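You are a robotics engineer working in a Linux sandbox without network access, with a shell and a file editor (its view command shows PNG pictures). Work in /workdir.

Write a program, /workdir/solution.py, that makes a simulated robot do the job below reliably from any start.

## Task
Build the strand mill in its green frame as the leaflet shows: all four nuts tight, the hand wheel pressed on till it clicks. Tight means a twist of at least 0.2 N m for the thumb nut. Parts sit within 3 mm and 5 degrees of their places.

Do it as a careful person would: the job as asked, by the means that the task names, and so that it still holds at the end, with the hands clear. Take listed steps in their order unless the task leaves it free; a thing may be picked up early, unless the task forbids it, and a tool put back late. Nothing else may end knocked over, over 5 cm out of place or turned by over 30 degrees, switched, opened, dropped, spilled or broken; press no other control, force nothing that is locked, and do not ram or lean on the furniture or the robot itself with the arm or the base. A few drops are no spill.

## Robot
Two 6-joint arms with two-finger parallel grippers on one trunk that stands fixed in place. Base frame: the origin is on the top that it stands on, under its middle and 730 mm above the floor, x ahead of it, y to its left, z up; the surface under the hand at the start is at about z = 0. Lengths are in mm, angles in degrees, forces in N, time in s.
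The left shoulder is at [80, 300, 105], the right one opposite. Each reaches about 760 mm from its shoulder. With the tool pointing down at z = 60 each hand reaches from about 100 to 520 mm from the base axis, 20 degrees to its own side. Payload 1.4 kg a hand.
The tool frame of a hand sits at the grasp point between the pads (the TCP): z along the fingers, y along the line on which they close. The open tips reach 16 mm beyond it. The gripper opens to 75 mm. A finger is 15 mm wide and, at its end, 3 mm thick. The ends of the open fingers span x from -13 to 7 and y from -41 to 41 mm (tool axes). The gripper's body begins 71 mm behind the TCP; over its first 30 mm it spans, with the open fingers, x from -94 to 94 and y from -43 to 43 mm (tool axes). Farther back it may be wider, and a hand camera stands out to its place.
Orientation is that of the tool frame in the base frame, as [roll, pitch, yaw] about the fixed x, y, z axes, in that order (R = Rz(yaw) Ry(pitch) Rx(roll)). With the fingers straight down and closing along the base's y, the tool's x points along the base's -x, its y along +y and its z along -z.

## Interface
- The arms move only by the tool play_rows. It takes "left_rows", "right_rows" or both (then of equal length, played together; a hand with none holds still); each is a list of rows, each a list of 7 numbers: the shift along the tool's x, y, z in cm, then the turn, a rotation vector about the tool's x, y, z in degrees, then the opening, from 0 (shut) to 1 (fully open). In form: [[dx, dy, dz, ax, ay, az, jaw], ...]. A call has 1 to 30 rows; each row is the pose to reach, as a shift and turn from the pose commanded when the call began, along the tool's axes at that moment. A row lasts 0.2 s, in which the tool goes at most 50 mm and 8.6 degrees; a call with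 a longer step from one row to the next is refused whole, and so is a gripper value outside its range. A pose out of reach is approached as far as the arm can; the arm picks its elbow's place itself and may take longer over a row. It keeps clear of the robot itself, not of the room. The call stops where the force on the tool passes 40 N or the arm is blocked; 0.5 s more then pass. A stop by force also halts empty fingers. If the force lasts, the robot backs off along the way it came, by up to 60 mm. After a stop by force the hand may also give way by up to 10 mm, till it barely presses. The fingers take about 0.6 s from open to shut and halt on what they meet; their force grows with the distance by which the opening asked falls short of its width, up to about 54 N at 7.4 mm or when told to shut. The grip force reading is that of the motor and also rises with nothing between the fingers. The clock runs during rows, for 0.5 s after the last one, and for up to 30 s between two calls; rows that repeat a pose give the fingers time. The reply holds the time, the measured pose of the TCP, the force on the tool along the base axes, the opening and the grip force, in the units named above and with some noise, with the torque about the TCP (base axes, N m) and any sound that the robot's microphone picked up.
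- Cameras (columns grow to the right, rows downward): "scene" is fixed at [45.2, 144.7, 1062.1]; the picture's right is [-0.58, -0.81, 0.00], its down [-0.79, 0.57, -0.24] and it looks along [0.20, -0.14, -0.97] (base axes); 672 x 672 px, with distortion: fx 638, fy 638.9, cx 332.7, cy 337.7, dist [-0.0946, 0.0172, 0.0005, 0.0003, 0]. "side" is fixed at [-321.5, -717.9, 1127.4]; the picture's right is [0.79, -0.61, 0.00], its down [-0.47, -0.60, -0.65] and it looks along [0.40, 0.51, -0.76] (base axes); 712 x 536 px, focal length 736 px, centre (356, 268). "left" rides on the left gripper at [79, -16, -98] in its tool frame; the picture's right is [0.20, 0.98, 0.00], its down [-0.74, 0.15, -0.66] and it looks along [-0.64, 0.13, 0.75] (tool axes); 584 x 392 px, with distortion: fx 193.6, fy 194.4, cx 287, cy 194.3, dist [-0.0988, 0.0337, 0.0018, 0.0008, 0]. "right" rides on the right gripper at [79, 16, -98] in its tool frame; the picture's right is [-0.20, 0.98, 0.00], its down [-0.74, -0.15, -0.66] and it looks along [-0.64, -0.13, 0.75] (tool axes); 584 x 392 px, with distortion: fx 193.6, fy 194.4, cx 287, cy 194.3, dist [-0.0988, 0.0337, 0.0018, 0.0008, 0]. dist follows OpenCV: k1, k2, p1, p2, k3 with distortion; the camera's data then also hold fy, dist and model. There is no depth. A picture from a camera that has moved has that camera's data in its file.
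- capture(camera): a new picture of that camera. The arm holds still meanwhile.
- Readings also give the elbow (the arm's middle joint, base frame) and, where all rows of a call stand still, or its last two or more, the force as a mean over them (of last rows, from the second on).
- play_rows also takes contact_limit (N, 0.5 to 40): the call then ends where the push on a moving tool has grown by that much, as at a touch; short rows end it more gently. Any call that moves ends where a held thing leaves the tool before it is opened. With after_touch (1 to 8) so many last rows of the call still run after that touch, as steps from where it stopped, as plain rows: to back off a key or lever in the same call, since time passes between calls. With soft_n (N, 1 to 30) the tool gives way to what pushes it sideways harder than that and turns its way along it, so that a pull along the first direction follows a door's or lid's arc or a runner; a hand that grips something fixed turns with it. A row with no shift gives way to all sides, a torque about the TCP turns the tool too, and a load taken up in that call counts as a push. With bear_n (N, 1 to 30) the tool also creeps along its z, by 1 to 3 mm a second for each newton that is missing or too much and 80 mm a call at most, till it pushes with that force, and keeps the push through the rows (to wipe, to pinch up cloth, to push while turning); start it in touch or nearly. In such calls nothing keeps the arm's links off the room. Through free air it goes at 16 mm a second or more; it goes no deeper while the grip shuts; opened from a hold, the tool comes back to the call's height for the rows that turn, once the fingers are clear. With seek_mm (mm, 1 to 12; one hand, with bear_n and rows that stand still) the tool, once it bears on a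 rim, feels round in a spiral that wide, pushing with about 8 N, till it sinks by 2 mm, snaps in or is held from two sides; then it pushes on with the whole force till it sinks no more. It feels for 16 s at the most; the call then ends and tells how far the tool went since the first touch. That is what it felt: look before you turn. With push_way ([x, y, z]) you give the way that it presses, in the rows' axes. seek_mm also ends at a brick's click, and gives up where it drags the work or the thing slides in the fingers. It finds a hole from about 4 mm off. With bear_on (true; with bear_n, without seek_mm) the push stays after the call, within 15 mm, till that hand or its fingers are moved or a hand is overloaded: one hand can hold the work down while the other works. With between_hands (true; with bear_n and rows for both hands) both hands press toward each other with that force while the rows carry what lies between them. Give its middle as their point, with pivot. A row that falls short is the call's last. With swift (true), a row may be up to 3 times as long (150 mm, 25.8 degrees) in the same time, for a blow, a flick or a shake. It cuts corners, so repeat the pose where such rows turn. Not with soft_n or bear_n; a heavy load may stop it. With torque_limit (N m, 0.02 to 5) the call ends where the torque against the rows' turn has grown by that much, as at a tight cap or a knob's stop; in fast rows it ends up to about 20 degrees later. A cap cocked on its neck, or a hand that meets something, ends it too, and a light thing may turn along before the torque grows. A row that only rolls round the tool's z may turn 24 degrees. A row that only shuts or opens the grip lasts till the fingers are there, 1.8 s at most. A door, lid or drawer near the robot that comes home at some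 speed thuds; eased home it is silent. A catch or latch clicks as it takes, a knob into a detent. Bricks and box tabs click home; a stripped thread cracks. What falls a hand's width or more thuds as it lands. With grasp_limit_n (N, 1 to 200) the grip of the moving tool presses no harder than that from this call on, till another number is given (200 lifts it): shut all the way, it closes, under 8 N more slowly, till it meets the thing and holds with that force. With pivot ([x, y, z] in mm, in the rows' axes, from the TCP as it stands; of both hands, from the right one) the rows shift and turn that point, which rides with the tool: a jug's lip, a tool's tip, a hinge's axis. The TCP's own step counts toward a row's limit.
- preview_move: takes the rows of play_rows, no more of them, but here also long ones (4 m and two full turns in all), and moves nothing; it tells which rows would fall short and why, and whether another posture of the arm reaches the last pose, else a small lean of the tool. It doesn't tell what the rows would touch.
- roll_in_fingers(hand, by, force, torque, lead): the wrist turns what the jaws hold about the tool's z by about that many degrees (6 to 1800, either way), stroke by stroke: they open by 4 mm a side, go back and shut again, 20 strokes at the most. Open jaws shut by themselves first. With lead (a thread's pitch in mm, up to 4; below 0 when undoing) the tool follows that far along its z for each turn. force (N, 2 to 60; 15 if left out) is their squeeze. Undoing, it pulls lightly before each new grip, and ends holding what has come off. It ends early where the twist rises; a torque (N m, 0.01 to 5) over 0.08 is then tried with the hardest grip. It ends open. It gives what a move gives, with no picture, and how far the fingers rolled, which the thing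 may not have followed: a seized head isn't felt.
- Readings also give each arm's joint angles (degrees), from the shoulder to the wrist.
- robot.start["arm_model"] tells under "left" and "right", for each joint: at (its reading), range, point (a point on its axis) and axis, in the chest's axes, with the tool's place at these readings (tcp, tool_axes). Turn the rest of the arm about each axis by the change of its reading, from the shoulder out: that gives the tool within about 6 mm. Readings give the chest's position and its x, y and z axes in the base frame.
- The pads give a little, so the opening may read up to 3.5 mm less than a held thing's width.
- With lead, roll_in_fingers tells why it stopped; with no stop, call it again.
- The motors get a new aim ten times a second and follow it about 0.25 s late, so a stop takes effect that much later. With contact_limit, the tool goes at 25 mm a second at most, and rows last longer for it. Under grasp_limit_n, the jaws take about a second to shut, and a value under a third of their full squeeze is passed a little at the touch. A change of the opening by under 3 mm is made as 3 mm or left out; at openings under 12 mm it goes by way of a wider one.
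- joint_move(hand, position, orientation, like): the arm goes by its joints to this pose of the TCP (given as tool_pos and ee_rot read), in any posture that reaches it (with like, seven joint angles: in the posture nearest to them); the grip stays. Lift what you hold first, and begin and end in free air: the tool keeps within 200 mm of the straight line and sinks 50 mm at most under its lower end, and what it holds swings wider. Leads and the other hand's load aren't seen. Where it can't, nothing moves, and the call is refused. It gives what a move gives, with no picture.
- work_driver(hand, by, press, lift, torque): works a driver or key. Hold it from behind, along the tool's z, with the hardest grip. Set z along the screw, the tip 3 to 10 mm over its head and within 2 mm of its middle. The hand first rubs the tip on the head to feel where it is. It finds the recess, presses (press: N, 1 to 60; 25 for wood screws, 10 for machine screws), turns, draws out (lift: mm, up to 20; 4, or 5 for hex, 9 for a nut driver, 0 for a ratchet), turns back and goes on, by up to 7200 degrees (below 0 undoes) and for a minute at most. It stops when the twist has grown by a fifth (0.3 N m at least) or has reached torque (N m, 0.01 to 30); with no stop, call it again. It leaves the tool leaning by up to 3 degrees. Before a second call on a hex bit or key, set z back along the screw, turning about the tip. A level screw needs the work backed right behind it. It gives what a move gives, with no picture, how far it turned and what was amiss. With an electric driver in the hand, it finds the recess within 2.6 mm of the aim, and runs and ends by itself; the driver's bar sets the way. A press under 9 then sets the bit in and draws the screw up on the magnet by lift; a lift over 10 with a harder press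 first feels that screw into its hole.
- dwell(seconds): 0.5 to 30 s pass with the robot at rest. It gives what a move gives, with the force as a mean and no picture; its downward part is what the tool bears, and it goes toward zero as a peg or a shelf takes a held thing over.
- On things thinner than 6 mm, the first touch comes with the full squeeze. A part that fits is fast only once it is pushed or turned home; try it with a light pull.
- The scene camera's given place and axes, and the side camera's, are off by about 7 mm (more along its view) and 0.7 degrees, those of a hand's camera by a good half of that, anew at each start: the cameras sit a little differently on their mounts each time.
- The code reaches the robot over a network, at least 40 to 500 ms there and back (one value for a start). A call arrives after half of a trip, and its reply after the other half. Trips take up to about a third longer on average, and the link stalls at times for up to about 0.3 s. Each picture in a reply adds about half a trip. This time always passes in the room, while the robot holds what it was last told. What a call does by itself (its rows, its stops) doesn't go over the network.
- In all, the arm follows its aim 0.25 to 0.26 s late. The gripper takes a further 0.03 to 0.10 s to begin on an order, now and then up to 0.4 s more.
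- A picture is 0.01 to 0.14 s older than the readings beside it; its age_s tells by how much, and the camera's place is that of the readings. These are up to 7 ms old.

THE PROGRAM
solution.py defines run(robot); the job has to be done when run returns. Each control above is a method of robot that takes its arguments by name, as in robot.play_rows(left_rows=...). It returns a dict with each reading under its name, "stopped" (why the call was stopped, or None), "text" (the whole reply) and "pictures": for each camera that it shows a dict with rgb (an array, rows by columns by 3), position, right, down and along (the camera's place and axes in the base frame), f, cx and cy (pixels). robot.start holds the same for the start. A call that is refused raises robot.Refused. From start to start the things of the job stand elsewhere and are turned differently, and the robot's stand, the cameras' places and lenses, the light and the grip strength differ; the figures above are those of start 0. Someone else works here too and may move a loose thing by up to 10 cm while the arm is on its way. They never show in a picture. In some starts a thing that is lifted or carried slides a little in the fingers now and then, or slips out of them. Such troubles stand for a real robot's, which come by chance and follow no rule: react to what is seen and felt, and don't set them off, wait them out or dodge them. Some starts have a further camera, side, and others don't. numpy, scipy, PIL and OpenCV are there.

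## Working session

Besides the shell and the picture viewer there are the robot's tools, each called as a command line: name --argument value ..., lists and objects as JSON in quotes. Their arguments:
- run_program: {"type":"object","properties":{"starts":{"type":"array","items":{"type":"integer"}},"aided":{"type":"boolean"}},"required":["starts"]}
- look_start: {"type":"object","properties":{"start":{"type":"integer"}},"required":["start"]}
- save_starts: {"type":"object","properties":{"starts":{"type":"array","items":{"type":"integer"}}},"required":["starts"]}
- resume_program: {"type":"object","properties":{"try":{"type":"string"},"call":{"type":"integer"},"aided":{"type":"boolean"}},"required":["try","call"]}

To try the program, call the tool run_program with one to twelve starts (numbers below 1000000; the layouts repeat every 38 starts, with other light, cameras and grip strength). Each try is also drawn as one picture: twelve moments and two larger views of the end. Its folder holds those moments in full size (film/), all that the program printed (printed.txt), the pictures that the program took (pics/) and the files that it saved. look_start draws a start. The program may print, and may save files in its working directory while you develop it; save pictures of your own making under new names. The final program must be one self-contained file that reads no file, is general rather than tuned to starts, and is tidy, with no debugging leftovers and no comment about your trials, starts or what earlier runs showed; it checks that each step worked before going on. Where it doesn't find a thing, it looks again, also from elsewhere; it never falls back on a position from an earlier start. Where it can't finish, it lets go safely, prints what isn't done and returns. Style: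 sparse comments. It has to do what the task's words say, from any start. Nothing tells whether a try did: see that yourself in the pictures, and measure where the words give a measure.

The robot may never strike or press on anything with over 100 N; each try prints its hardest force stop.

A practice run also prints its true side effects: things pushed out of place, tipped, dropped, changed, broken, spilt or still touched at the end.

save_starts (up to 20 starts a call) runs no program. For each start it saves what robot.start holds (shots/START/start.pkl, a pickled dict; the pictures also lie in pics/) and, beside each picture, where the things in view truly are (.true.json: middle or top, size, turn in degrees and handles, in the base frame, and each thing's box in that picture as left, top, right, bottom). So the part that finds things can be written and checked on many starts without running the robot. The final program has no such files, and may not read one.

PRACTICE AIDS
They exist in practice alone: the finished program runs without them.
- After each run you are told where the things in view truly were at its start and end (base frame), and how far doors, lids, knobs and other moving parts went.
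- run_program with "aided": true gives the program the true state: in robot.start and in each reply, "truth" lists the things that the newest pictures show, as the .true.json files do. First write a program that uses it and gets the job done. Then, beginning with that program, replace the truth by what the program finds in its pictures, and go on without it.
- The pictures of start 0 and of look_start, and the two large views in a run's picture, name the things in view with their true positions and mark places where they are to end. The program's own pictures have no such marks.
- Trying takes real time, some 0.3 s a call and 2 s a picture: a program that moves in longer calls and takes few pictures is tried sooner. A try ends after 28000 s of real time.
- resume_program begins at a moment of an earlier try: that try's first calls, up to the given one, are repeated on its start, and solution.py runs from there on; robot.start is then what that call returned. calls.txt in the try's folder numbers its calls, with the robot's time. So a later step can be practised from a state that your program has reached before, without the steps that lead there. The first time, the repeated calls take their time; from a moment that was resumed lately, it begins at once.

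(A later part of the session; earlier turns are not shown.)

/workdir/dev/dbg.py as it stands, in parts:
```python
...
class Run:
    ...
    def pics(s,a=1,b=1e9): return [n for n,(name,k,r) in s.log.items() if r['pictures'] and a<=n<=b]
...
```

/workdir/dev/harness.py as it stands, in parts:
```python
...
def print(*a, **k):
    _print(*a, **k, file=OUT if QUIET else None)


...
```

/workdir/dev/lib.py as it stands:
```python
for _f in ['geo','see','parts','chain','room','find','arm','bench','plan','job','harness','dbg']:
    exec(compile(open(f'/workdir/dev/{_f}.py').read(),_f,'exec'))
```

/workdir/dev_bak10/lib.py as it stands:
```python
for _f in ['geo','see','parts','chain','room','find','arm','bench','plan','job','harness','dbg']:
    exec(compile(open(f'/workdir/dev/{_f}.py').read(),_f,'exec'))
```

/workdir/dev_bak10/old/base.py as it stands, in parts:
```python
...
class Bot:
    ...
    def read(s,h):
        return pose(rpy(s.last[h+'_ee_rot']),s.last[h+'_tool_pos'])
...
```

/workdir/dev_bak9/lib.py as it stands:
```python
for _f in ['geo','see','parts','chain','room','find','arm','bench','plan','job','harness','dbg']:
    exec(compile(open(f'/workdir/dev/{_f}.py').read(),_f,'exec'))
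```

run_program --starts '[401,402,403,404,383,380]' --aided true

```text
start 401: the program ran to its end; ended at 1875 s after 1089 calls; force stops 0; side effects: none; picture: runs/054_start401/film.png
truly, at the start (base frame, mm): brass bearing block middle [376.0, 400.0, 13.0], turned 77.0 degrees; black spacer block middle [114.0, 165.0, 16.0], turned 74.0 degrees; brass bearing block middle [389.0, 306.0, 13.0], turned -92.0 degrees; brass bearing block middle [52.0, 468.0, 13.0], turned -152.0 degrees; black spacer block middle [154.0, 279.0, 16.0], turned 19.0 degrees; brass bearing block middle [271.0, 273.0, 13.0], turned -100.0 degrees; steel roller middle [203.0, 484.0, 25.0], turned 0.0 degrees; red rubber roller middle [267.0, 495.0, 25.0], turned 0.0 degrees; clamp bar middle [315.0, 4.0, 18.0], turned -90.0 degrees; clamp bar middle [315.0, -54.0, 18.0], turned -90.0 degrees; blue strand guide middle [285.0, -160.0, 46.0], turned -90.0 degrees; thumb nut middle [173.0, 25.0, 8.0], turned -79.0 degrees; thumb nut middle [378.0, -190.0, 8.0], turned -154.0 degrees; thumb nut middle [85.0, 18.0, 8.0], turned 93.0 degrees; thumb nut middle [114.0, -41.0, 8.0], turned 143.0 degrees; wooden hand wheel middle [214.0, -66.0, 16.0], turned -81.0 degrees
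truly, at the end (base frame, mm): brass bearing block middle [285.0, 205.0, 58.0], turned 90.0 degrees; black spacer block middle [285.0, 205.0, 87.0], turned 90.0 degrees; brass bearing block middle [285.0, 205.0, 115.0], turned -90.0 degrees; brass bearing block middle [285.0, 115.0, 58.0], turned 90.0 degrees; black spacer block middle [285.0, 115.0, 87.0], turned 90.0 degrees; brass bearing block middle [285.0, 115.0, 115.0], turned -90.0 degrees; steel roller middle [285.0, 151.0, 71.0], turned -180.0 degrees; red rubber roller middle [285.0, 160.0, 102.0], turned 0.0 degrees; clamp bar middle [284.0, 115.0, 132.0], turned -90.0 degrees; clamp bar middle [284.0, 205.0, 132.0], turned -90.0 degrees; blue strand guide middle [227.0, 160.0, 57.0], turned -90.0 degrees; thumb nut middle [311.0, 115.0, 144.0], turned -22.0 degrees; thumb nut middle [259.0, 115.0, 144.0], turned -126.0 degrees; thumb nut middle [259.0, 205.0, 144.0], turned -160.0 degrees; thumb nut middle [311.0, 205.0, 144.0], turned -143.0 degrees; wooden hand wheel middle [285.0, 81.0, 71.0], turned -180.0 degrees
doubt lower left brass block 0.22 n11 [-0.02  0.42 -0.49] 92
will drop steel roller [19]
injected slip 154 gap 0.0 [369.5, 410.9, 60.9]
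TROUBLE 154 the left arm injected: the held thing left the tool
forget steel roller [ 83.48 254.97  52.76] 154
part steel roller [ 56.5  270.42  15.  ] -131 1.0 0.39 0.57 157
will drop spacer block [1]
injected slip 264 gap 0.0 [185.4, 306.6, 86.0]
TROUBLE 264 the left arm injected: the held thing left the tool
forget spacer block [-101.54  145.53   71.21] 264
part spacer block [-125.63  118.8    15.5 ] 110 1.0 0.88 0.41 268
part spacer block [-114.55  184.68   14.4 ] 61 0.0 0.43 0.33 268
no view (f"the {arm.name} arm may not go there")
<run_path>.Barred: the left arm may not go there
 279
TROUBLE 304 the left hand does not get to the spacer block
set down spacer block [  8.17 206.35] -5 336
will drop red roller [6]
injected slip 388 gap 0.0 [304.8, 392.9, 133.0]
TROUBLE 388 the left arm injected: the held thing left the tool
forget red roller [ 20.73 237.16 126.58] 388
part red roller [143.69 162.54  15.  ] 139 1.0 0.67 0.54 391
peck right clamp bar [0. 0.] [-0.21 -0.07] -0.4 545
will drop thumb nut [24]
peck front right thumb nut [0. 0.] [0.53 0.37] 0.3 920
peck front right thumb nut [-1. -1.] [ 0.66 -0.86] 0.5 924
!sound 1048 snap
peck strand guide [0. 0.] [ 2.81 -0.1 ] -3.7 1077
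done 16 of 16
calls 1089 cpu 90

start 402: the program ran to its end; ended at 2968 s after 1115 calls; force stops 0; side effects: none; picture: runs/054_start402/film.png
truly, at the start (base frame, mm): brass bearing block middle [275.0, 326.0, 13.0], turned -94.0 degrees; black spacer block middle [454.0, 386.0, 16.0], turned 20.0 degrees; brass bearing block middle [330.0, 241.0, 13.0], turned -104.0 degrees; brass bearing block middle [186.0, 238.0, 13.0], turned -20.0 degrees; black spacer block middle [480.0, 459.0, 16.0], turned -87.0 degrees; brass bearing block middle [360.0, 299.0, 13.0], turned -112.0 degrees; steel roller middle [253.0, 434.0, 25.0], turned 0.0 degrees; red rubber roller middle [317.0, 445.0, 25.0], turned 0.0 degrees; clamp bar middle [365.0, -46.0, 18.0], turned -90.0 degrees; clamp bar middle [365.0, -104.0, 18.0], turned -90.0 degrees; blue strand guide middle [335.0, -210.0, 46.0], turned -90.0 degrees; thumb nut middle [425.0, 16.0, 8.0], turned 72.0 degrees; thumb nut middle [23.0, -158.0, 8.0], turned 167.0 degrees; thumb nut middle [155.0, -21.0, 8.0], turned 38.0 degrees; thumb nut middle [205.0, 79.0, 8.0], turned 53.0 degrees; wooden hand wheel middle [492.0, -209.0, 16.0], turned -15.0 degrees
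truly, at the end (base frame, mm): brass bearing block middle [335.0, 155.0, 58.0], turned -90.0 degrees; black spacer block middle [335.0, 65.0, 87.0], turned 90.0 degrees; brass bearing block middle [335.0, 65.0, 115.0], turned -90.0 degrees; brass bearing block middle [335.0, 65.0, 58.0], turned 90.0 degrees; black spacer block middle [335.0, 155.0, 87.0], turned -90.0 degrees; brass bearing block middle [335.0, 155.0, 115.0], turned -90.0 degrees; steel roller middle [335.0, 100.0, 71.0], turned 0.0 degrees; red rubber roller middle [335.0, 110.0, 102.0], turned 180.0 degrees; clamp bar middle [335.0, 156.0, 132.0], turned -90.0 degrees; clamp bar middle [334.0, 65.0, 132.0], turned -90.0 degrees; blue strand guide middle [335.0, -210.0, 46.0], turned -90.0 degrees; thumb nut middle [309.0, 155.0, 144.0], turned 21.0 degrees; thumb nut middle [361.0, 65.0, 144.0], turned 12.0 degrees; thumb nut middle [313.0, 100.0, 20.0], turned 31.0 degrees; thumb nut middle [361.0, 155.0, 144.0], turned 123.0 degrees; wooden hand wheel middle [492.0, -209.0, 16.0], turned -15.0 degrees
hing left the tool
forget thumb nut [  4.71  40.35 216.84] 513
part thumb nut [-24.64 -11.26  20.75] -2 1.0 0.80 0.49 516
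will drop thumb nut [14]
!sound 661 thud
injected slip 662 gap 0.0 [158.3, -74.4, 305.5]
TROUBLE 662 the right arm injected: the held thing left the tool
forget thumb nut [-165.47 -190.66  279.21] 662
part thumb nut [-249.5    56.46    8.  ] 1 1.0 0.98 0.59 665
doubt front right thumb nut 0.13 n13 [-0.01 -0.09 -1.32] 719
doubt front right thumb nut 0.11 n10 [-0.31 -0.38  1.62] 721
doubt front right thumb nut 0.11 n9 [ 0.11  0.07 -2.01] 723
TROUBLE 723 the front right thumb nut is not in its place
doubt front right thumb nut 0.17 n17 [ 0.32 -0.48 -0.74] 752
doubt front right thumb nut 0.10 n10 [0.07 0.03 1.97] 754
doubt front right thumb nut 0.10 n7 [0.17 0.03 0.26] 756
TROUBLE 756 the front right thumb nut is not in its place
doubt front right thumb nut 0.15 n15 [ 0.09 -0.   -0.92] 788
doubt front right thumb nut 0.13 n12 [0.07 0.01 1.49] 790
doubt front right thumb nut 0.12 n10 [-0.03  0.24 -1.96] 792
TROUBLE 792 the front right thumb nut is not in its place
doubt front right thumb nut 0.15 n15 [ 0.09 -0.19 -1.11] 825
doubt front right thumb nut 0.13 n12 [-0.08 -0.2   1.33] 827
doubt front right thumb nut 0.11 n9 [-0.01 -0.31 -0.73] 829
TROUBLE 829 the front right thumb nut is not in its place
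!sound 862 thud
doubt front right thumb nut 0.02 n2 [-0.05 -0.02 -2.55] 865
doubt front right thumb nut 0.02 n2 [ 0.04 -0.    1.19] 867
doubt front right thumb nut 0.02 n2 [-0.05  0.04 -3.59] 869
TROUBLE 869 the front right thumb nut is not in its place
forget thumb nut [-26. -45. 150.] 875
part thumb nut [ 76.8  -84.08   8.  ] 2 1.0 0.94 0.65 877
set down thumb nut [  19.29 -500.2 ] -7 909
peck back right thumb nut [0. 0.] [0.33 0.66] -0.1 937
TROUBLE 1055 there is no way to take a thumb nut
TROUBLE 1060 there is no way to take a thumb nut
TROUBLE 1065 there is no way to take a thumb nut
TROUBLE 1070 there is no way to take a thumb nut
TROUBLE 1075 there is no way to take a thumb nut
TROUBLE 1080 there is no way to take a thumb nut
TROUBLE 1085 there is no way to take a thumb nut
TROUBLE 1090 there is no way to take a thumb nut
TROUBLE 1095 there is no way to take a thumb nut
TROUBLE 1100 there is no way to take a thumb nut
TROUBLE 1105 there is no way to take a thumb nut
TROUBLE 1110 there is no way to take a thumb nut
TROUBLE 1115 there is no way to take a thumb nut
GAVE UP there is no way to take a thumb nut
done 13 of 16
calls 1115 cpu 2265

start 403: the program ran to its end; ended at 4258 s after 1988 calls; force stops 0; side effects: none; picture: runs/054_start403/film.png
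truly, at the start (base frame, mm): brass bearing block middle [429.0, 11.0, 13.0], turned -47.0 degrees; black spacer block middle [398.0, 372.0, 16.0], turned 68.0 degrees; brass bearing block middle [250.0, 209.0, 13.0], turned -59.0 degrees; brass bearing block middle [251.0, 275.0, 13.0], turned -115.0 degrees; black spacer block middle [425.0, 163.0, 16.0], turned 115.0 degrees; brass bearing block middle [361.0, 257.0, 13.0], turned -119.0 degrees; steel roller middle [253.0, 434.0, 25.0], turned 0.0 degrees; red rubber roller middle [317.0, 445.0, 25.0], turned 0.0 degrees; clamp bar middle [365.0, -46.0, 18.0], turned -90.0 degrees; clamp bar middle [365.0, -104.0, 18.0], turned -90.0 degrees; blue strand guide middle [335.0, -210.0, 46.0], turned -90.0 degrees; thumb nut middle [231.0, -62.0, 8.0], turned -44.0 degrees; thumb nut middle [450.0, 85.0, 8.0], turned 72.0 degrees; thumb nut middle [197.0, 96.0, 8.0], turned -120.0 degrees; thumb nut middle [87.0, -49.0, 8.0], turned -140.0 degrees; wooden hand wheel middle [142.0, -202.0, 16.0], turned -122.0 degrees
truly, at the end (base frame, mm): brass bearing block middle [335.0, 155.0, 58.0], turned -90.0 degrees; black spacer block middle [335.0, 155.0, 87.0], turned 90.0 degrees; brass bearing block middle [335.0, 65.0, 115.0], turned -89.0 degrees; brass bearing block middle [335.0, 65.0, 58.0], turned -90.0 degrees; black spacer block middle [335.0, 65.0, 87.0], turned 90.0 degrees; brass bearing block middle [335.0, 155.0, 115.0], turned -90.0 degrees; steel roller middle [335.0, 101.0, 71.0], turned 0.0 degrees; red rubber roller middle [335.0, 110.0, 102.0], turned -180.0 degrees; clamp bar middle [335.0, 65.0, 132.0], turned 90.0 degrees; clamp bar middle [335.0, 156.0, 132.0], turned -90.0 degrees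; blue strand guide middle [277.0, 110.0, 57.0], turned -90.0 degrees; thumb nut middle [361.0, 155.0, 144.0], turned -97.0 degrees; thumb nut middle [309.0, 65.0, 144.0], turned -53.0 degrees; thumb nut middle [309.0, 155.0, 144.0], turned -69.0 degrees; thumb nut middle [361.0, 65.0, 144.0], turned -56.0 degrees; wooden hand wheel middle [336.0, 31.0, 71.0], turned 0.0 degrees
amp bar
TROUBLE 1073 there is no way to take a clamp bar
TROUBLE 1098 the clamp bar does not lie as it did
set down clamp bar [-37.57 171.95] -7 1131
!stopped 1156 stopped in row 8 (left hand): the held thing left the tool; the commanded pose is now the measured o
TROUBLE 1156 the left arm stopped in row 8 (left hand): the held thing left the tool; the commanded pos
forget clamp bar [ 35.58 195.18  36.4 ] 1156
part clamp bar [ 12.65 182.79   4.  ] 170 1.0 0.35 0.55 1159
will drop thumb nut [10]
injected slip 1422 gap 0.0 [342.4, 53.4, 190.4]
TROUBLE 1422 the left arm injected: the held thing left the tool
forget thumb nut [ 25.39 -45.04 171.5 ] 1422
part thumb nut [ 68.87 -66.21  12.56] -151 0.0 0.80 0.64 1425
TROUBLE 1576 there is no way to take a thumb nut
TROUBLE 1616 there is no way to take a thumb nut
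pushed thumb nut left [ -0. -42.   0.] [-1.72 -0.19 -0.48  0.39 -0.43  0.29] [-4.   0.9 -1.2] 1662
no view e(f"no free way for the {arm.name} arm")
<run_path>.Trouble: no free way for the left arm
 1664
no view e(f"no free way for the {arm.name} arm")
<run_path>.Trouble: no free way for the left arm
 1664
forget thumb nut [  66.64 -102.25    8.  ] 1666
part thumb nut [  66.64 -102.25    8.  ] 2 1.0 0.93 0.82 1666
!stopped 1792 stopped in row 10 (right hand): the held thing left the tool; the commanded pose is now the measured
TROUBLE 1792 the right arm stopped in row 10 (right hand): the held thing left the tool; the commanded 
forget hand wheel [ -24.74 -184.15  108.64] 1793
part hand wheel [ -28.01 -107.95    7.5 ] -179 -1.0 0.96 0.74 1796
set down hand wheel [ 87.96 275.7 ] -5 1826
slid hand wheel 1844 [-2.17  0.19  2.35 -0.12  7.22 -0.58]
will drop hand wheel [19]
!sound 1845 thud
injected slip 1846 gap 0.0 [410.6, 111.1, 235.5]
TROUBLE 1846 the left arm injected: the held thing left the tool
forget hand wheel [ 89.53  14.16 219.55] 1846
part hand wheel [75.95 47.2  24.93] 9 0.7 0.72 0.46 1851
TROUBLE 1861 the left hand does not get to the hand wheel
peck hand wheel [0. 0.] [ 1.21 -0.15] -3.4 1891
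peck hand wheel [-1.5  0. ] [-1.02 -0.75] -4.4 1897
peck hand wheel [1.  1.5] [2.18 0.66] -3.9 1903
peck hand wheel [ 0.5 -1.5] [ 1.14 -3.25] -4.5 1909
peck hand wheel [-0.5 -2. ] [ 0.13 -3.22] -3.7 1915
peck hand wheel [-0.5  2. ] [0.44 1.62] -4.6 1921
peck hand wheel [ 1.  -1.5] [ 2.05 -2.12] -3.8 1927
peck hand wheel [-2.5 -0.5] [-2.07 -1.09] -4.5 1933
peck hand wheel [-2.   1.5] [-0.91  0.08] -3.7 1939
!sound 1955 snap
done 16 of 16
calls 1988 cpu 1274

start 404: the program ran to its end; ended at 1775 s after 941 calls; force stops 0; side effects: none; picture: runs/054_start404/film.png
truly, at the start (base frame, mm): brass bearing block middle [423.0, 180.0, 13.0], turned 98.0 degrees; black spacer block middle [182.0, 83.0, 16.0], turned 158.0 degrees; brass bearing block middle [296.0, 152.0, 13.0], turned -96.0 degrees; brass bearing block middle [447.0, 339.0, 13.0], turned 18.0 degrees; black spacer block middle [447.0, 114.0, 16.0], turned 84.0 degrees; brass bearing block middle [257.0, 226.0, 13.0], turned -59.0 degrees; steel roller middle [253.0, 334.0, 25.0], turned 0.0 degrees; red rubber roller middle [317.0, 345.0, 25.0], turned 0.0 degrees; clamp bar middle [365.0, -146.0, 18.0], turned -90.0 degrees; clamp bar middle [365.0, -204.0, 18.0], turned -90.0 degrees; blue strand guide middle [335.0, -310.0, 46.0], turned -90.0 degrees; thumb nut middle [450.0, -19.0, 8.0], turned -88.0 degrees; thumb nut middle [237.0, -157.0, 8.0], turned -36.0 degrees; thumb nut middle [228.0, -339.0, 8.0], turned -42.0 degrees; thumb nut middle [332.0, -432.0, 8.0], turned -87.0 degrees; wooden hand wheel middle [144.0, -144.0, 16.0], turned -176.0 degrees
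truly, at the end (base frame, mm): brass bearing block middle [335.0, -35.0, 58.0], turned 90.0 degrees; black spacer block middle [335.0, -35.0, 87.0], turned 90.0 degrees; brass bearing block middle [335.0, 55.0, 115.0], turned -90.0 degrees; brass bearing block middle [335.0, 55.0, 58.0], turned 90.0 degrees; black spacer block middle [335.0, 55.0, 87.0], turned 90.0 degrees; brass bearing block middle [335.0, -35.0, 115.0], turned -90.0 degrees; steel roller middle [335.0, 1.0, 71.0], turned 0.0 degrees; red rubber roller middle [335.0, 11.0, 102.0], turned 0.0 degrees; clamp bar middle [335.0, 55.0, 132.0], turned -90.0 degrees; clamp bar middle [334.0, -36.0, 132.0], turned -90.0 degrees; blue strand guide middle [277.0, 10.0, 57.0], turned -90.0 degrees; thumb nut middle [361.0, 55.0, 144.0], turned -57.0 degrees; thumb nut middle [309.0, 55.0, 144.0], turned 6.0 degrees; thumb nut middle [309.0, -35.0, 144.0], turned -130.0 degrees; thumb nut middle [361.0, -35.0, 144.0], turned -98.0 degrees; wooden hand wheel middle [336.0, -69.0, 71.0], turned 0.0 degrees
will drop spacer block [20]
will drop red roller [12]
!sound 212 thud
injected slip 213 gap 0.0 [355.8, 147.5, 168.5]
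TROUBLE 213 the left arm injected: the held thing left the tool
forget red roller [ 18.39 136.81 161.12] 213
part red roller [ 10.56 222.47  15.  ] 78 1.0 0.72 0.79 216
will drop clamp bar [6]
injected slip 355 gap 0.0 [322.1, 55.2, 191.3]
TROUBLE 355 the left arm injected: the held thing left the tool
forget clamp bar [-12.39  44.3  179.84] 355
part clamp bar [ 114.8  -118.22    4.  ] 11 1.0 0.45 0.70 358
will drop thumb nut [9]
!sound 635 thud
injected slip 636 gap 0.0 [360.3, -58.0, 202.5]
TROUBLE 636 the right arm injected: the held thing left the tool
forget thumb nut [ 25.63 -58.75 194.44] 636
part thumb nut [  71.26 -139.59    8.  ] 0 1.0 0.88 0.72 639
will drop thumb nut [22]
!sound 908 snap
done 16 of 16
calls 941 cpu 78

start 383: the program ran to its end; ended at 2256 s after 1285 calls; force stops 0; side effects: none; picture: runs/054_start383/film.png
truly, at the start (base frame, mm): brass bearing block middle [383.0, 419.0, 13.0], turned -139.0 degrees; black spacer block middle [166.0, 208.0, 16.0], turned -63.0 degrees; brass bearing block middle [457.0, 274.0, 13.0], turned -147.0 degrees; brass bearing block middle [462.0, 202.0, 13.0], turned 20.0 degrees; black spacer block middle [501.0, 235.0, 16.0], turned 53.0 degrees; brass bearing block middle [571.0, 242.0, 13.0], turned -102.0 degrees; steel roller middle [557.0, 411.0, 25.0], turned -45.0 degrees; red rubber roller middle [610.0, 373.0, 25.0], turned -45.0 degrees; clamp bar middle [296.0, -8.0, 18.0], turned -135.0 degrees; clamp bar middle [255.0, -49.0, 18.0], turned -135.0 degrees; blue strand guide middle [159.0, -103.0, 46.0], turned -135.0 degrees; thumb nut middle [190.0, 360.0, 8.0], turned 107.0 degrees; thumb nut middle [303.0, 338.0, 8.0], turned 9.0 degrees; thumb nut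 middle [205.0, -216.0, 8.0], turned -92.0 degrees; thumb nut middle [254.0, 172.0, 8.0], turned 159.0 degrees; wooden hand wheel middle [87.0, 121.0, 16.0], turned -98.0 degrees
truly, at the end (base frame, mm): brass bearing block middle [354.0, 92.0, 58.0], turned -135.0 degrees; black spacer block middle [418.0, 156.0, 87.0], turned -135.0 degrees; brass bearing block middle [417.0, 156.0, 115.0], turned -135.0 degrees; black spacer block middle [354.0, 92.0, 87.0], turned 45.0 degrees; brass bearing block middle [354.0, 92.0, 115.0], turned 45.0 degrees; steel roller middle [379.0, 117.0, 71.0], turned 135.0 degrees; red rubber roller middle [385.0, 123.0, 102.0], turned 135.0 degrees; clamp bar middle [355.0, 92.0, 132.0], turned -135.0 degrees; clamp bar middle [417.0, 155.0, 132.0], turned -135.0 degrees; blue strand guide middle [343.0, 166.0, 57.0], turned 45.0 degrees; thumb nut middle [372.0, 74.0, 144.0], turned -54.0 degrees; thumb nut middle [399.0, 174.0, 144.0], turned -38.0 degrees; thumb nut middle [436.0, 137.0, 144.0], turned -125.0 degrees; thumb nut middle [335.0, 110.0, 144.0], turned 76.0 degrees; wooden hand wheel middle [330.0, 68.0, 71.0], turned -45.0 degrees; pale stake middle [-317.0, -657.0, 69.0], turned -135.0 degrees
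will drop steel roller [5]
!sound 120 thud
injected slip 121 gap 0.0 [492.9, 232.3, 192.4]
TROUBLE 121 the left arm injected: the held thing left the tool
forget steel roller [ -2.46 164.29 175.07] 121
part steel roller [ 35.43 171.92  26.86] 145 1.0 0.30 0.43 124
TROUBLE 141 there is no way to take a steel roller
slid steel roller 172 [-1.75 -0.21 -0.36 -0.13 -1.9  -0.52]
set down steel roller [-104.44 -164.09] -3 180
slid spacer block 274 [-1.56  0.   -2.12 -0.26  0.16  0.31]
slid red roller 334 [-1.95 -0.14 -2.93  0.01  0.25 -0.04]
will drop red roller [2]
injected slip 336 gap 0.0 [584.7, 309.1, 176.7]
TROUBLE 336 the left arm injected: the held thing left the tool
forget red roller [  7.72 276.9  161.09] 336
part red roller [-18.36 334.85  23.87] 0 1.0 0.59 0.62 339
set down brass block [-104.32 -238.81] -5 437
will drop brass block [3]
injected slip 457 gap 0.0 [291.4, 41.7, 165.0]
TROUBLE 457 the left arm injected: the held thing left the tool
forget brass block [ -13.63 -115.23  142.37] 457
part brass block [ -62.66 -195.99   13.  ] 180 -1.0 0.49 0.34 460
TROUBLE 466 the brass block does not lie as it did
forget brass block [ -62.44 -197.83   13.  ] 472
part brass block [ -36.51 -119.71   13.  ] -180 -1.0 0.66 0.51 472
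will drop clamp bar [13]
will drop thumb nut [8]
!sound 623 thud
injected slip 624 gap 0.0 [335.3, 102.2, 186.5]
TROUBLE 624 the left arm injected: the held thing left the tool
forget thumb nut [-23.36 -44.65 171.38] 624
part thumb nut [-154.68  -48.44    8.  ] -2 1.0 1.01 0.63 627
part spacer block [ 130.81 -553.01   15.5 ] 137 1.0 0.51 0.44 627
peck front right thumb nut [0. 0.] [ 0.66 -1.14] 0.4 676
unsure grip thumb nut 1082
set down thumb nut [ -69.03 -199.38] -5 1091
!sound 1249 snap
done 16 of 16
calls 1285 cpu 327

start 380: the program ran to its end; ended at 2393 s after 1190 calls; force stops 0; side effects: none; picture: runs/054_start380/film.png
truly, at the start (base frame, mm): brass bearing block middle [187.0, 70.0, 13.0], turned -85.0 degrees; black spacer block middle [121.0, 129.0, 16.0], turned -109.0 degrees; brass bearing block middle [382.0, 41.0, 13.0], turned -79.0 degrees; brass bearing block middle [121.0, 46.0, 13.0], turned 6.0 degrees; black spacer block middle [95.0, -152.0, 16.0], turned 145.0 degrees; brass bearing block middle [285.0, 135.0, 13.0], turned -94.0 degrees; steel roller middle [253.0, 234.0, 25.0], turned 0.0 degrees; red rubber roller middle [317.0, 245.0, 25.0], turned 0.0 degrees; clamp bar middle [365.0, -246.0, 18.0], turned -90.0 degrees; clamp bar middle [365.0, -304.0, 18.0], turned -90.0 degrees; blue strand guide middle [335.0, -410.0, 46.0], turned -90.0 degrees; thumb nut middle [493.0, -278.0, 8.0], turned 157.0 degrees; thumb nut middle [406.0, -181.0, 8.0], turned -20.0 degrees; thumb nut middle [241.0, 37.0, 8.0], turned 27.0 degrees; thumb nut middle [132.0, -243.0, 8.0], turned 78.0 degrees; wooden hand wheel middle [228.0, -381.0, 16.0], turned -35.0 degrees
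truly, at the end (base frame, mm): brass bearing block middle [335.0, -45.0, 58.0], turned -90.0 degrees; black spacer block middle [335.0, -45.0, 87.0], turned 90.0 degrees; brass bearing block middle [335.0, -135.0, 115.0], turned -90.0 degrees; brass bearing block middle [335.0, -135.0, 58.0], turned -90.0 degrees; black spacer block middle [335.0, -135.0, 87.0], turned -90.0 degrees; brass bearing block middle [335.0, -45.0, 115.0], turned 90.0 degrees; steel roller middle [335.0, -99.0, 71.0], turned 180.0 degrees; red rubber roller middle [335.0, -91.0, 102.0], turned 0.0 degrees; clamp bar middle [336.0, -45.0, 132.0], turned -91.0 degrees; clamp bar middle [336.0, -136.0, 132.0], turned -91.0 degrees; blue strand guide middle [277.0, -90.0, 57.0], turned 90.0 degrees; thumb nut middle [309.0, -135.0, 144.0], turned 124.0 degrees; thumb nut middle [361.0, -135.0, 144.0], turned -159.0 degrees; thumb nut middle [361.0, -45.0, 144.0], turned 30.0 degrees; thumb nut middle [309.0, -45.0, 144.0], turned 75.0 degrees; wooden hand wheel middle [335.0, -169.0, 71.0], turned 180.0 degrees
will drop spacer block [17]
!sound 209 thud, thud
injected slip 210 gap 0.0 [346.1, -126.4, 231.2]
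TROUBLE 210 the right arm injected: the held thing left the tool
forget spacer block [ 14.81 -35.79 208.8 ] 210
part spacer block [105.88 -26.56   9.35] 24 0.0 0.79 0.77 213
TROUBLE 230 there is no way to take a spacer block
TROUBLE 247 there is no way to take a spacer block
set down spacer block [-195.93   88.55] -5 323
will drop brass block [12]
injected slip 451 gap 17.6 [332.2, -38.6, 168.3]
TROUBLE 451 the right arm injected: the held thing left the tool
slid brass block 455 [-6.02 -0.26 16.72  1.14 30.31  0.78]
set down brass block [-191.78   90.94] 1 461
peck back left thumb nut [0. 0.] [ 1.43 -0.5 ] -0.7 593
will drop thumb nut [10]
!sound 928 thud
injected slip 929 gap 0.0 [296.7, -204.3, 271.8]
TROUBLE 929 the right arm injected: the held thing left the tool
forget thumb nut [ -35.24 -114.32  259.68] 929
part thumb nut [ 122.68 -149.53   12.56] 2 0.0 0.96 0.63 932
peck front left thumb nut [0. 0.] [ 1.42 -0.53] -0.4 956
will drop hand wheel [11]
injected slip 1060 gap 0.0 [313.5, -247.3, 208.6]
TROUBLE 1060 the right arm injected: the held thing left the tool
forget hand wheel [ -14.47 -152.12  203.64] 1060
part hand wheel [ -29.94 -162.31    7.5 ] -180 -1.0 0.97 0.75 1063
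set down hand wheel [-191.61   65.94] -5 1096
peck hand wheel [0. 0.] [-0.35 -0.54] -4.8 1129
peck hand wheel [-1.  1.] [-1.05 -0.27] -4.6 1135
!sound 1152 snap
peck strand guide [0. 0.] [ 0.06 -0.5 ] -1.8 1178
done 16 of 16
calls 1190 cpu 191
```

```bash
cd /workdir/dev; cat show.py | head -30; grep -n "check.*nut\|tight after\|doubt" /workdir/runs/054_start402/out.txt | cut -c1-120 | head -40; python3 show.py 54 402 3 4 500 719 721 723 752 754 756
```

```text
"""show.py run start cols scale crop(WxH|0) n1 n2 | a-b ... [raw]"""
exec(open('/workdir/dev/lib.py').read())
a=sys.argv[1:];raw='raw' in a
if raw:a.remove('raw')
R=Run(a[0],a[1]);ns=[]
for x in a[5:]:
    ns+=R.pics(*map(int,x.split('-'))) if '-' in x else [int(x)]
crop=None if a[4]=='0' else tuple(map(int,a[4].split('x'))) if 'x' in a[4] else int(a[4])
mont([R.draw(n,float(a[3]),crop,dots=not raw) for n in ns],int(a[2]));print(ns)
423:  check front left thumb nut 0.98 a0.90 n98 [-0.16 -0.54  0.6 ] 420
447:tight after 16 strokes [0.   0.21 0.36 0.41 0.5 ] idle 0.02 495
449:  check front left thumb nut 0.70 a0.83 n66 [-0.06 -0.33  0.2 ] 498
509:  check back left thumb nut 1.00 a0.92 n101 [-0.19 -0.19  0.41] 552
534:tight after 16 strokes [0.19 0.3  0.34 0.49 0.42] idle 0.04 628
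536:  check back left thumb nut 0.76 a0.81 n74 [-0.22 -0.48  0.27] 631
584:  check front right thumb nut 0.13 a0.47 n13 [-0.01 -0.09 -1.32] 719
585:>> doubt front right thumb nut 0.13 n13 [-0.01 -0.09 -1.32] 719
587:  check front right thumb nut 0.11 a0.43 n10 [-0.31 -0.38  1.62] 721
588:>> doubt front right thumb nut 0.11 n10 [-0.31 -0.38  1.62] 721
590:  check front right thumb nut 0.11 a0.43 n9 [ 0.11  0.07 -2.01] 723
591:>> doubt front right thumb nut 0.11 n9 [ 0.11  0.07 -2.01] 723
619:  check front right thumb nut 0.17 a0.62 n17 [ 0.32 -0.48 -0.74] 752
620:>> doubt front right thumb nut 0.17 n17 [ 0.32 -0.48 -0.74] 752
622:  check front right thumb nut 0.10 a0.42 n10 [0.07 0.03 1.97] 754
623:>> doubt front right thumb nut 0.10 n10 [0.07 0.03 1.97] 754
625:  check front right thumb nut 0.10 a0.37 n7 [0.17 0.03 0.26] 756
626:>> doubt front right thumb nut 0.10 n7 [0.17 0.03 0.26] 756
653:  check front right thumb nut 0.15 a0.56 n15 [ 0.09 -0.   -0.92] 788
654:>> doubt front right thumb nut 0.15 n15 [ 0.09 -0.   -0.92] 788
656:  check front right thumb nut 0.13 a0.46 n12 [0.07 0.01 1.49] 790
657:>> doubt front right thumb nut 0.13 n12 [0.07 0.01 1.49] 790
659:  check front right thumb nut 0.12 a0.47 n10 [-0.03  0.24 -1.96] 792
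660:>> doubt front right thumb nut 0.12 n10 [-0.03  0.24 -1.96] 792
688:  check front right thumb nut 0.15 a0.59 n15 [ 0.09 -0.19 -1.11] 825
689:>> doubt front right thumb nut 0.15 n15 [ 0.09 -0.19 -1.11] 825
691:  check front right thumb nut 0.13 a0.44 n12 [-0.08 -0.2   1.33] 827
692:>> doubt front right thumb nut 0.13 n12 [-0.08 -0.2   1.33] 827
694:  check front right thumb nut 0.11 a0.44 n9 [-0.01 -0.31 -0.73] 829
695:>> doubt front right thumb nut 0.11 n9 [-0.01 -0.31 -0.73] 829
725:  check front right thumb nut 0.02 a0.32 n2 [-0.05 -0.02 -2.55] 865
726:>> doubt front right thumb nut 0.02 n2 [-0.05 -0.02 -2.55] 865
728:  check front right thumb nut 0.02 a0.31 n2 [ 0.04 -0.    1.19] 867
729:>> doubt front right thumb nut 0.02 n2 [ 0.04 -0.    1.19] 867
731:  check front right thumb nut 0.02 a0.38 n2 [-0.05  0.04 -3.59] 869
732:>> doubt front right thumb nut 0.02 n2 [-0.05  0.04 -3.59] 869
811:  check back right thumb nut 0.66 a0.80 n64 [-0.05 -0.39  0.34] 948
854:tight after 17 strokes [0.25 0.16 0.06 0.64 0.55] idle 0.05 1050
856:  check back right thumb nut 1.03 a0.90 n113 [-0.4  -0.4   0.09] 1053
[719, 721, 723, 752, 754, 756]
```

View /workdir/m1.png

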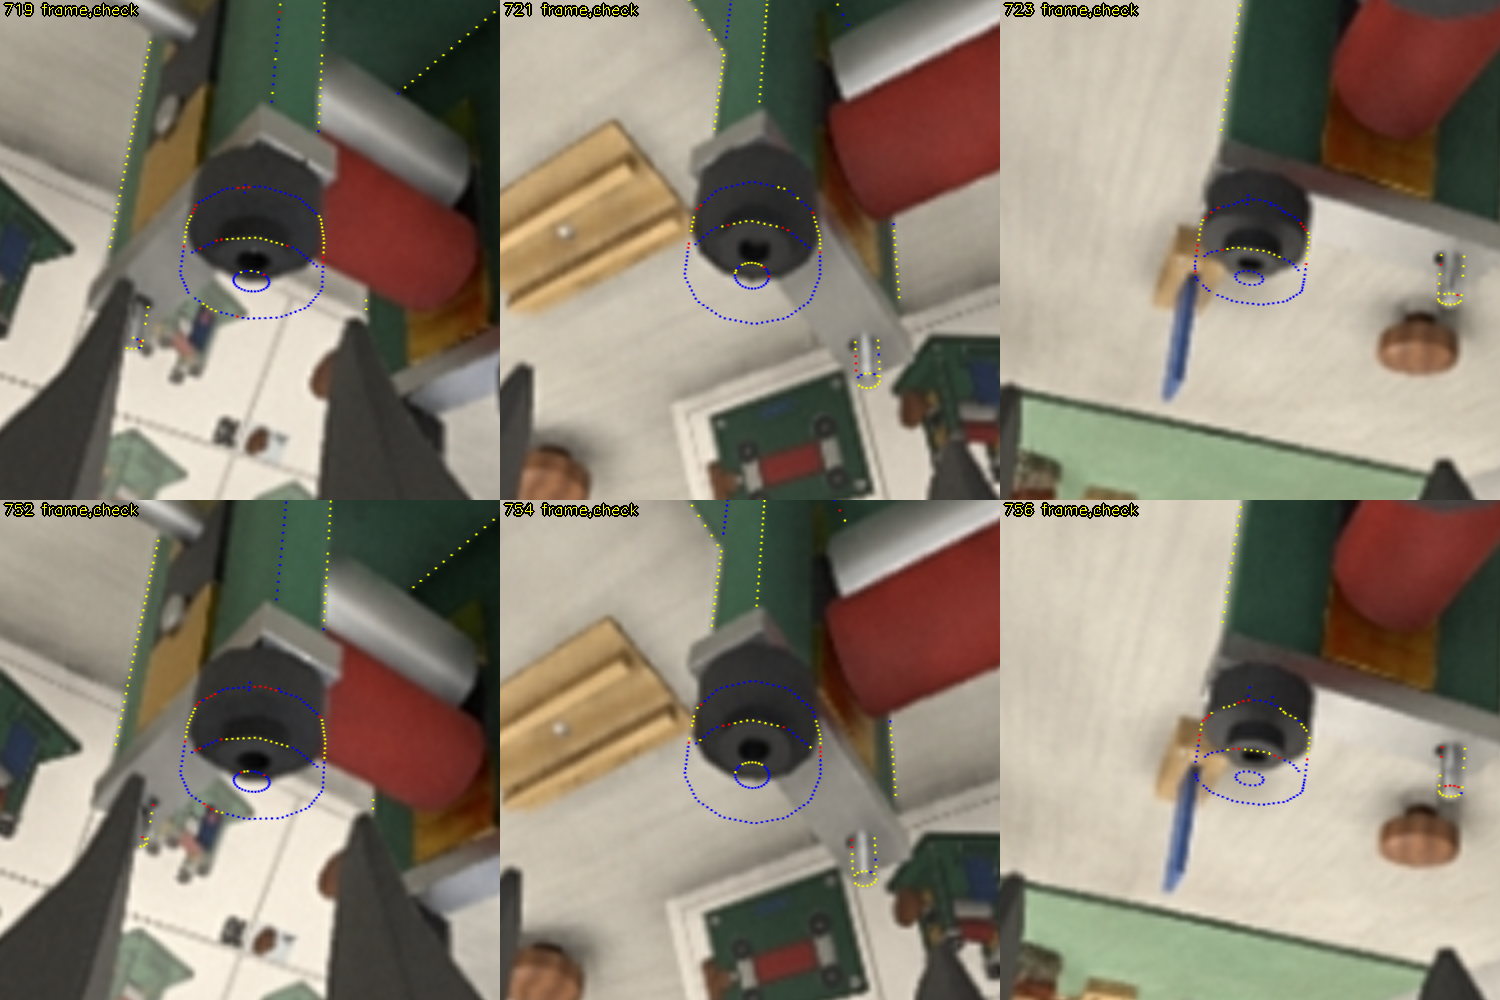

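```bash
cd /workdir/dev; sed -n '548,620p' /workdir/runs/054_start402/out.txt | cut -c1-200; python3 - <<'EOF'
exec(open('/workdir/dev/lib.py').read())
R=Run(54,402);print(R.pics(662,712))
EOF
python3 show.py 54 402 4 6 380 666-700
```

```text
  grip 0.88 n77 s1.0 660 [-0.27  0.18 -0.1  -0.05  0.01 -0.01] free 0.88 n78 [-0.23  0.2  -0.16 -0.08  0.03 -0.02]
>> will drop thumb nut [14]
>> !sound 661 thud
>> injected slip 662 gap 0.0 [158.3, -74.4, 305.5]
>> TROUBLE 662 the right arm injected: the held thing left the tool
>> forget thumb nut [-165.47 -190.66  279.21] 662
  spot thumb nut [-249.5    56.46    8.  ] m38 s0.98 h0.59 665
>> part thumb nut [-249.5    56.46    8.  ] 1 1.0 0.98 0.59 665
  spot thumb nut [ 14.11 -49.17 142.93] m0 s0.01 h-0.95 665
  spot thumb nut [-28.85 -55.67 144.87] m0 s0.07 h-0.70 665
  recognise 667 [('thumb', '0.96/66', '1.0'), ('thumb', '1.00/63', '-1.0'), ('thumb', '0.96/40', '1.0')]
  recognise 672 [('thumb', '0.96/66 0.97/67', '1.0'), ('thumb', '1.05/67 1.00/63', '-1.0'), ('thumb', '1.00/63 1.05/67', '-1.0')]
  locate thumb nut 0.91 a0.86 n72 s1.6 True 672 [-0.17 -0.59 -0.  ] [-0.22 -0.   -0.78  0.    0.01 -0.02]
  review thumb nut [-248.65   60.65    8.  ] 0.25 p0.68
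# 672 done t=1300
plan thumb nut [-248.65   60.65    8.  ] left front right thumb nut 28 0.0
  locate thumb nut 0.94 a0.92 n91 s1.0 True 684 [-2.67  0.73  0.02] [ 0.22 -0.   -0.5   0.    0.04  0.  ]
  locate thumb nut 0.93 a0.90 n88 s1.3 True 687 [-0.16  0.03  0.81] [ 0.2  -0.   -0.53  0.01  0.02  0.01]
  locate thumb nut 0.56 a0.83 n62 s1.5 True 692 [ 0.02 -0.13  0.41] [ 0.26 -0.   -0.58  0.01  0.01  0.01]
  gap 23.4 25.1 50.3
  grip 0.73 n56 s1.9 695 [-1.55 -0.22  0.28  0.03 -0.03  0.02] free 0.76 n56 [-1.81 -0.22  0.62  0.01  0.01  0.04]
  frame left 1.08 n111 s1.8 True 705 [-1.09  0.26  0.25 -0.06 -0.24 -0.01]
  grip 0.71 n57 s0.6 705 [-0.1  -0.11  0.21  0.01  0.    0.03] free 0.70 n55 [-0.13 -0.14  0.25  0.    0.01  0.05]
  hover 27 -> [ 0.02  0.03 -1.77  0.    0.09  0.04]
  frame left 1.07 n116 s1.5 True 710 [ 0.18 -0.41 -0.08 -0.04  0.06 -0.06]
  grip 0.74 n56 s0.1 710 [-0.04  0.01 -0.01 -0.02  0.    0.02] free 0.74 n56 [-0.06  0.02  0.01 -0.04  0.01  0.04]
  hover 16 -> [ 0.51  1.44 -0.22  0.03 -0.25 -0.02]
  press 12.0 lag [-0.27  0.43 -1.18] force [-0.2  0.8  1.9] 711
  press 9.5 lag [-0.55  0.41  0.41] force [ 1.7 -2.8  0.5] 712
  press 7.0 lag [-0.54  0.13  0.31] force [ 1.6 -2.3  1.6] 713
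front right thumb nut left felt [0.06 0.26 0.  ] 713
  press 3.5 lag [-0.16 -0.28 -0.  ] force [ 2.  -3.1  0.6] 714
  press 5.5 lag [-0.46 -0.15  0.91] force [-0.3 -0.4 -1.6] 715
# 717 done t=1351
stroke front right thumb nut left 19 lean 25
  frame left 0.98 n209 s1.0 True 719 [-0.22 -0.09 -0.3   0.08  0.01  0.02]
  check front right thumb nut 0.13 a0.47 n13 [-0.01 -0.09 -1.32] 719
>> doubt front right thumb nut 0.13 n13 [-0.01 -0.09 -1.32] 719
  frame left 0.84 n80 s1.0 True 721 [ 0.12  0.09  0.07 -0.    0.11  0.07]
  check front right thumb nut 0.11 a0.43 n10 [-0.31 -0.38  1.62] 721
>> doubt front right thumb nut 0.11 n10 [-0.31 -0.38  1.62] 721
  frame left 0.85 n78 s1.2 True 723 [ 0.13 -0.44 -0.07  0.11  0.02 -0.03]
  check front right thumb nut 0.11 a0.43 n9 [ 0.11  0.07 -2.01] 723
>> doubt front right thumb nut 0.11 n9 [ 0.11  0.07 -2.01] 723
>> TROUBLE 723 the front right thumb nut is not in its place
  recognise 725 [('thumb*', '0.79/60', '1.0'), ('thumb*', '0.77/53', '1.0'), ('space', '0.43/12', '1.0')]
  recognise 727 [('thumb*', '0.64/38 0.78/61', '1.0'), ('thumb*', '0.79/60 0.65/39', '1.0'), ('thumb*', '0.77/53 0.67/37', '1.0')]
  locate thumb nut 0.68 a0.77 n48 s0.3 True 727 [0.31 0.4  0.1 ] [ 0.03 -0.02 -0.02  0.    0.   -0.  ]
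# 727 done t=1372
plan thumb nut [-26.23 -44.24 140.76] left front right thumb nut 2 0.0
  locate thumb nut 0.71 a0.81 n70 s0.9 True 729 [ 1.33  0.04 -1.21] [-0.    0.   -0.    0.01  0.   -0.  ]
  locate thumb nut 0.64 a0.75 n66 s0.5 True 731 [-0.09 -0.19 -0.17] [-0.01 -0.01  0.01  0.    0.   -0.  ]
  locate thumb nut 0.48 a0.59 n52 s1.4 True 733 [ 0.86 -1.17 -0.11] [-0.08  0.03  0.05 -0.    0.01  0.  ]
  gap 24.8 25.1 49.4
  grip 0.48 n36 s0.4 736 [-0.41  0.01  0.15  0.   -0.02  0.  ] free 0.59 n44 [-2.5   0.3   3.88 -0.05  0.07  0.01]
  frame left 0.95 n215 s0.9 True 739 [-0.01 -0.35 -0.07 -0.02 -0.03  0.04]
  grip 0.53 n40 s0.2 739 [-0.07 -0.01  0.11  0.01 -0.03 -0.  ] free 0.51 n43 [-0.64 -0.23  1.23  0.03 -0.15  0.  ]
  hover 27 -> [ 0.2   0.38 -0.54  0.12 -0.07 -0.3 ]
  frame left 0.94 n213 s1.4 True 742 [ 0.    0.33  0.23 -0.04 -0.01 -0.02]
  grip 0.52 n35 s0.5 742 [ 0.04 -0.09  0.13  0.01 -0.   -0.  ] free 0.54 n43 [-0.18 -0.31  0.55  0.05 -0.1  -0.01]
  hover 16 -> [ 0.29 -0.33 -0.67  0.02 -0.04  0.21]
  press 12.0 lag [0.03 0.13 0.14] force [ 3.2 -1.5  0.7] 743
  press 9.5 lag [-0.12 -0.05 -0.39] force [ 0.6 -2.2  1.4] 744
  press 7.0 lag [ 0.28  0.08 -1.18] force [ 1.9 -2.4  2.5] 745
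  press 4.5 lag [ 1.   -0.05 -1.87] force [-0.6  1.7 -0.1] 746
front right thumb nut left felt [-1.09  0.03  0.  ] 746
  press 3.5 lag [ 0.15  0.27 -0.68] force [ 2.  -1.   1.2] 747
  press 5.5 lag [0.05 0.5  0.33] force [-0.6  0.  -1.3] 748
# 750 done t=1403
stroke front right thumb nut left 19 lean 25
  frame left 0.98 n209 s0.6 True 752 [-0.21 -0.07 -0.04  0.04  0.03 -0.01]
  check front right thumb nut 0.17 a0.62 n17 [ 0.32 -0.48 -0.74] 752
>> doubt front right thumb nut 0.17 n17 [ 0.32 -0.48 -0.74] 752
[665, 667, 672, 684, 687, 692, 695, 705, 710]
[667, 672, 684, 687, 692, 695]
```

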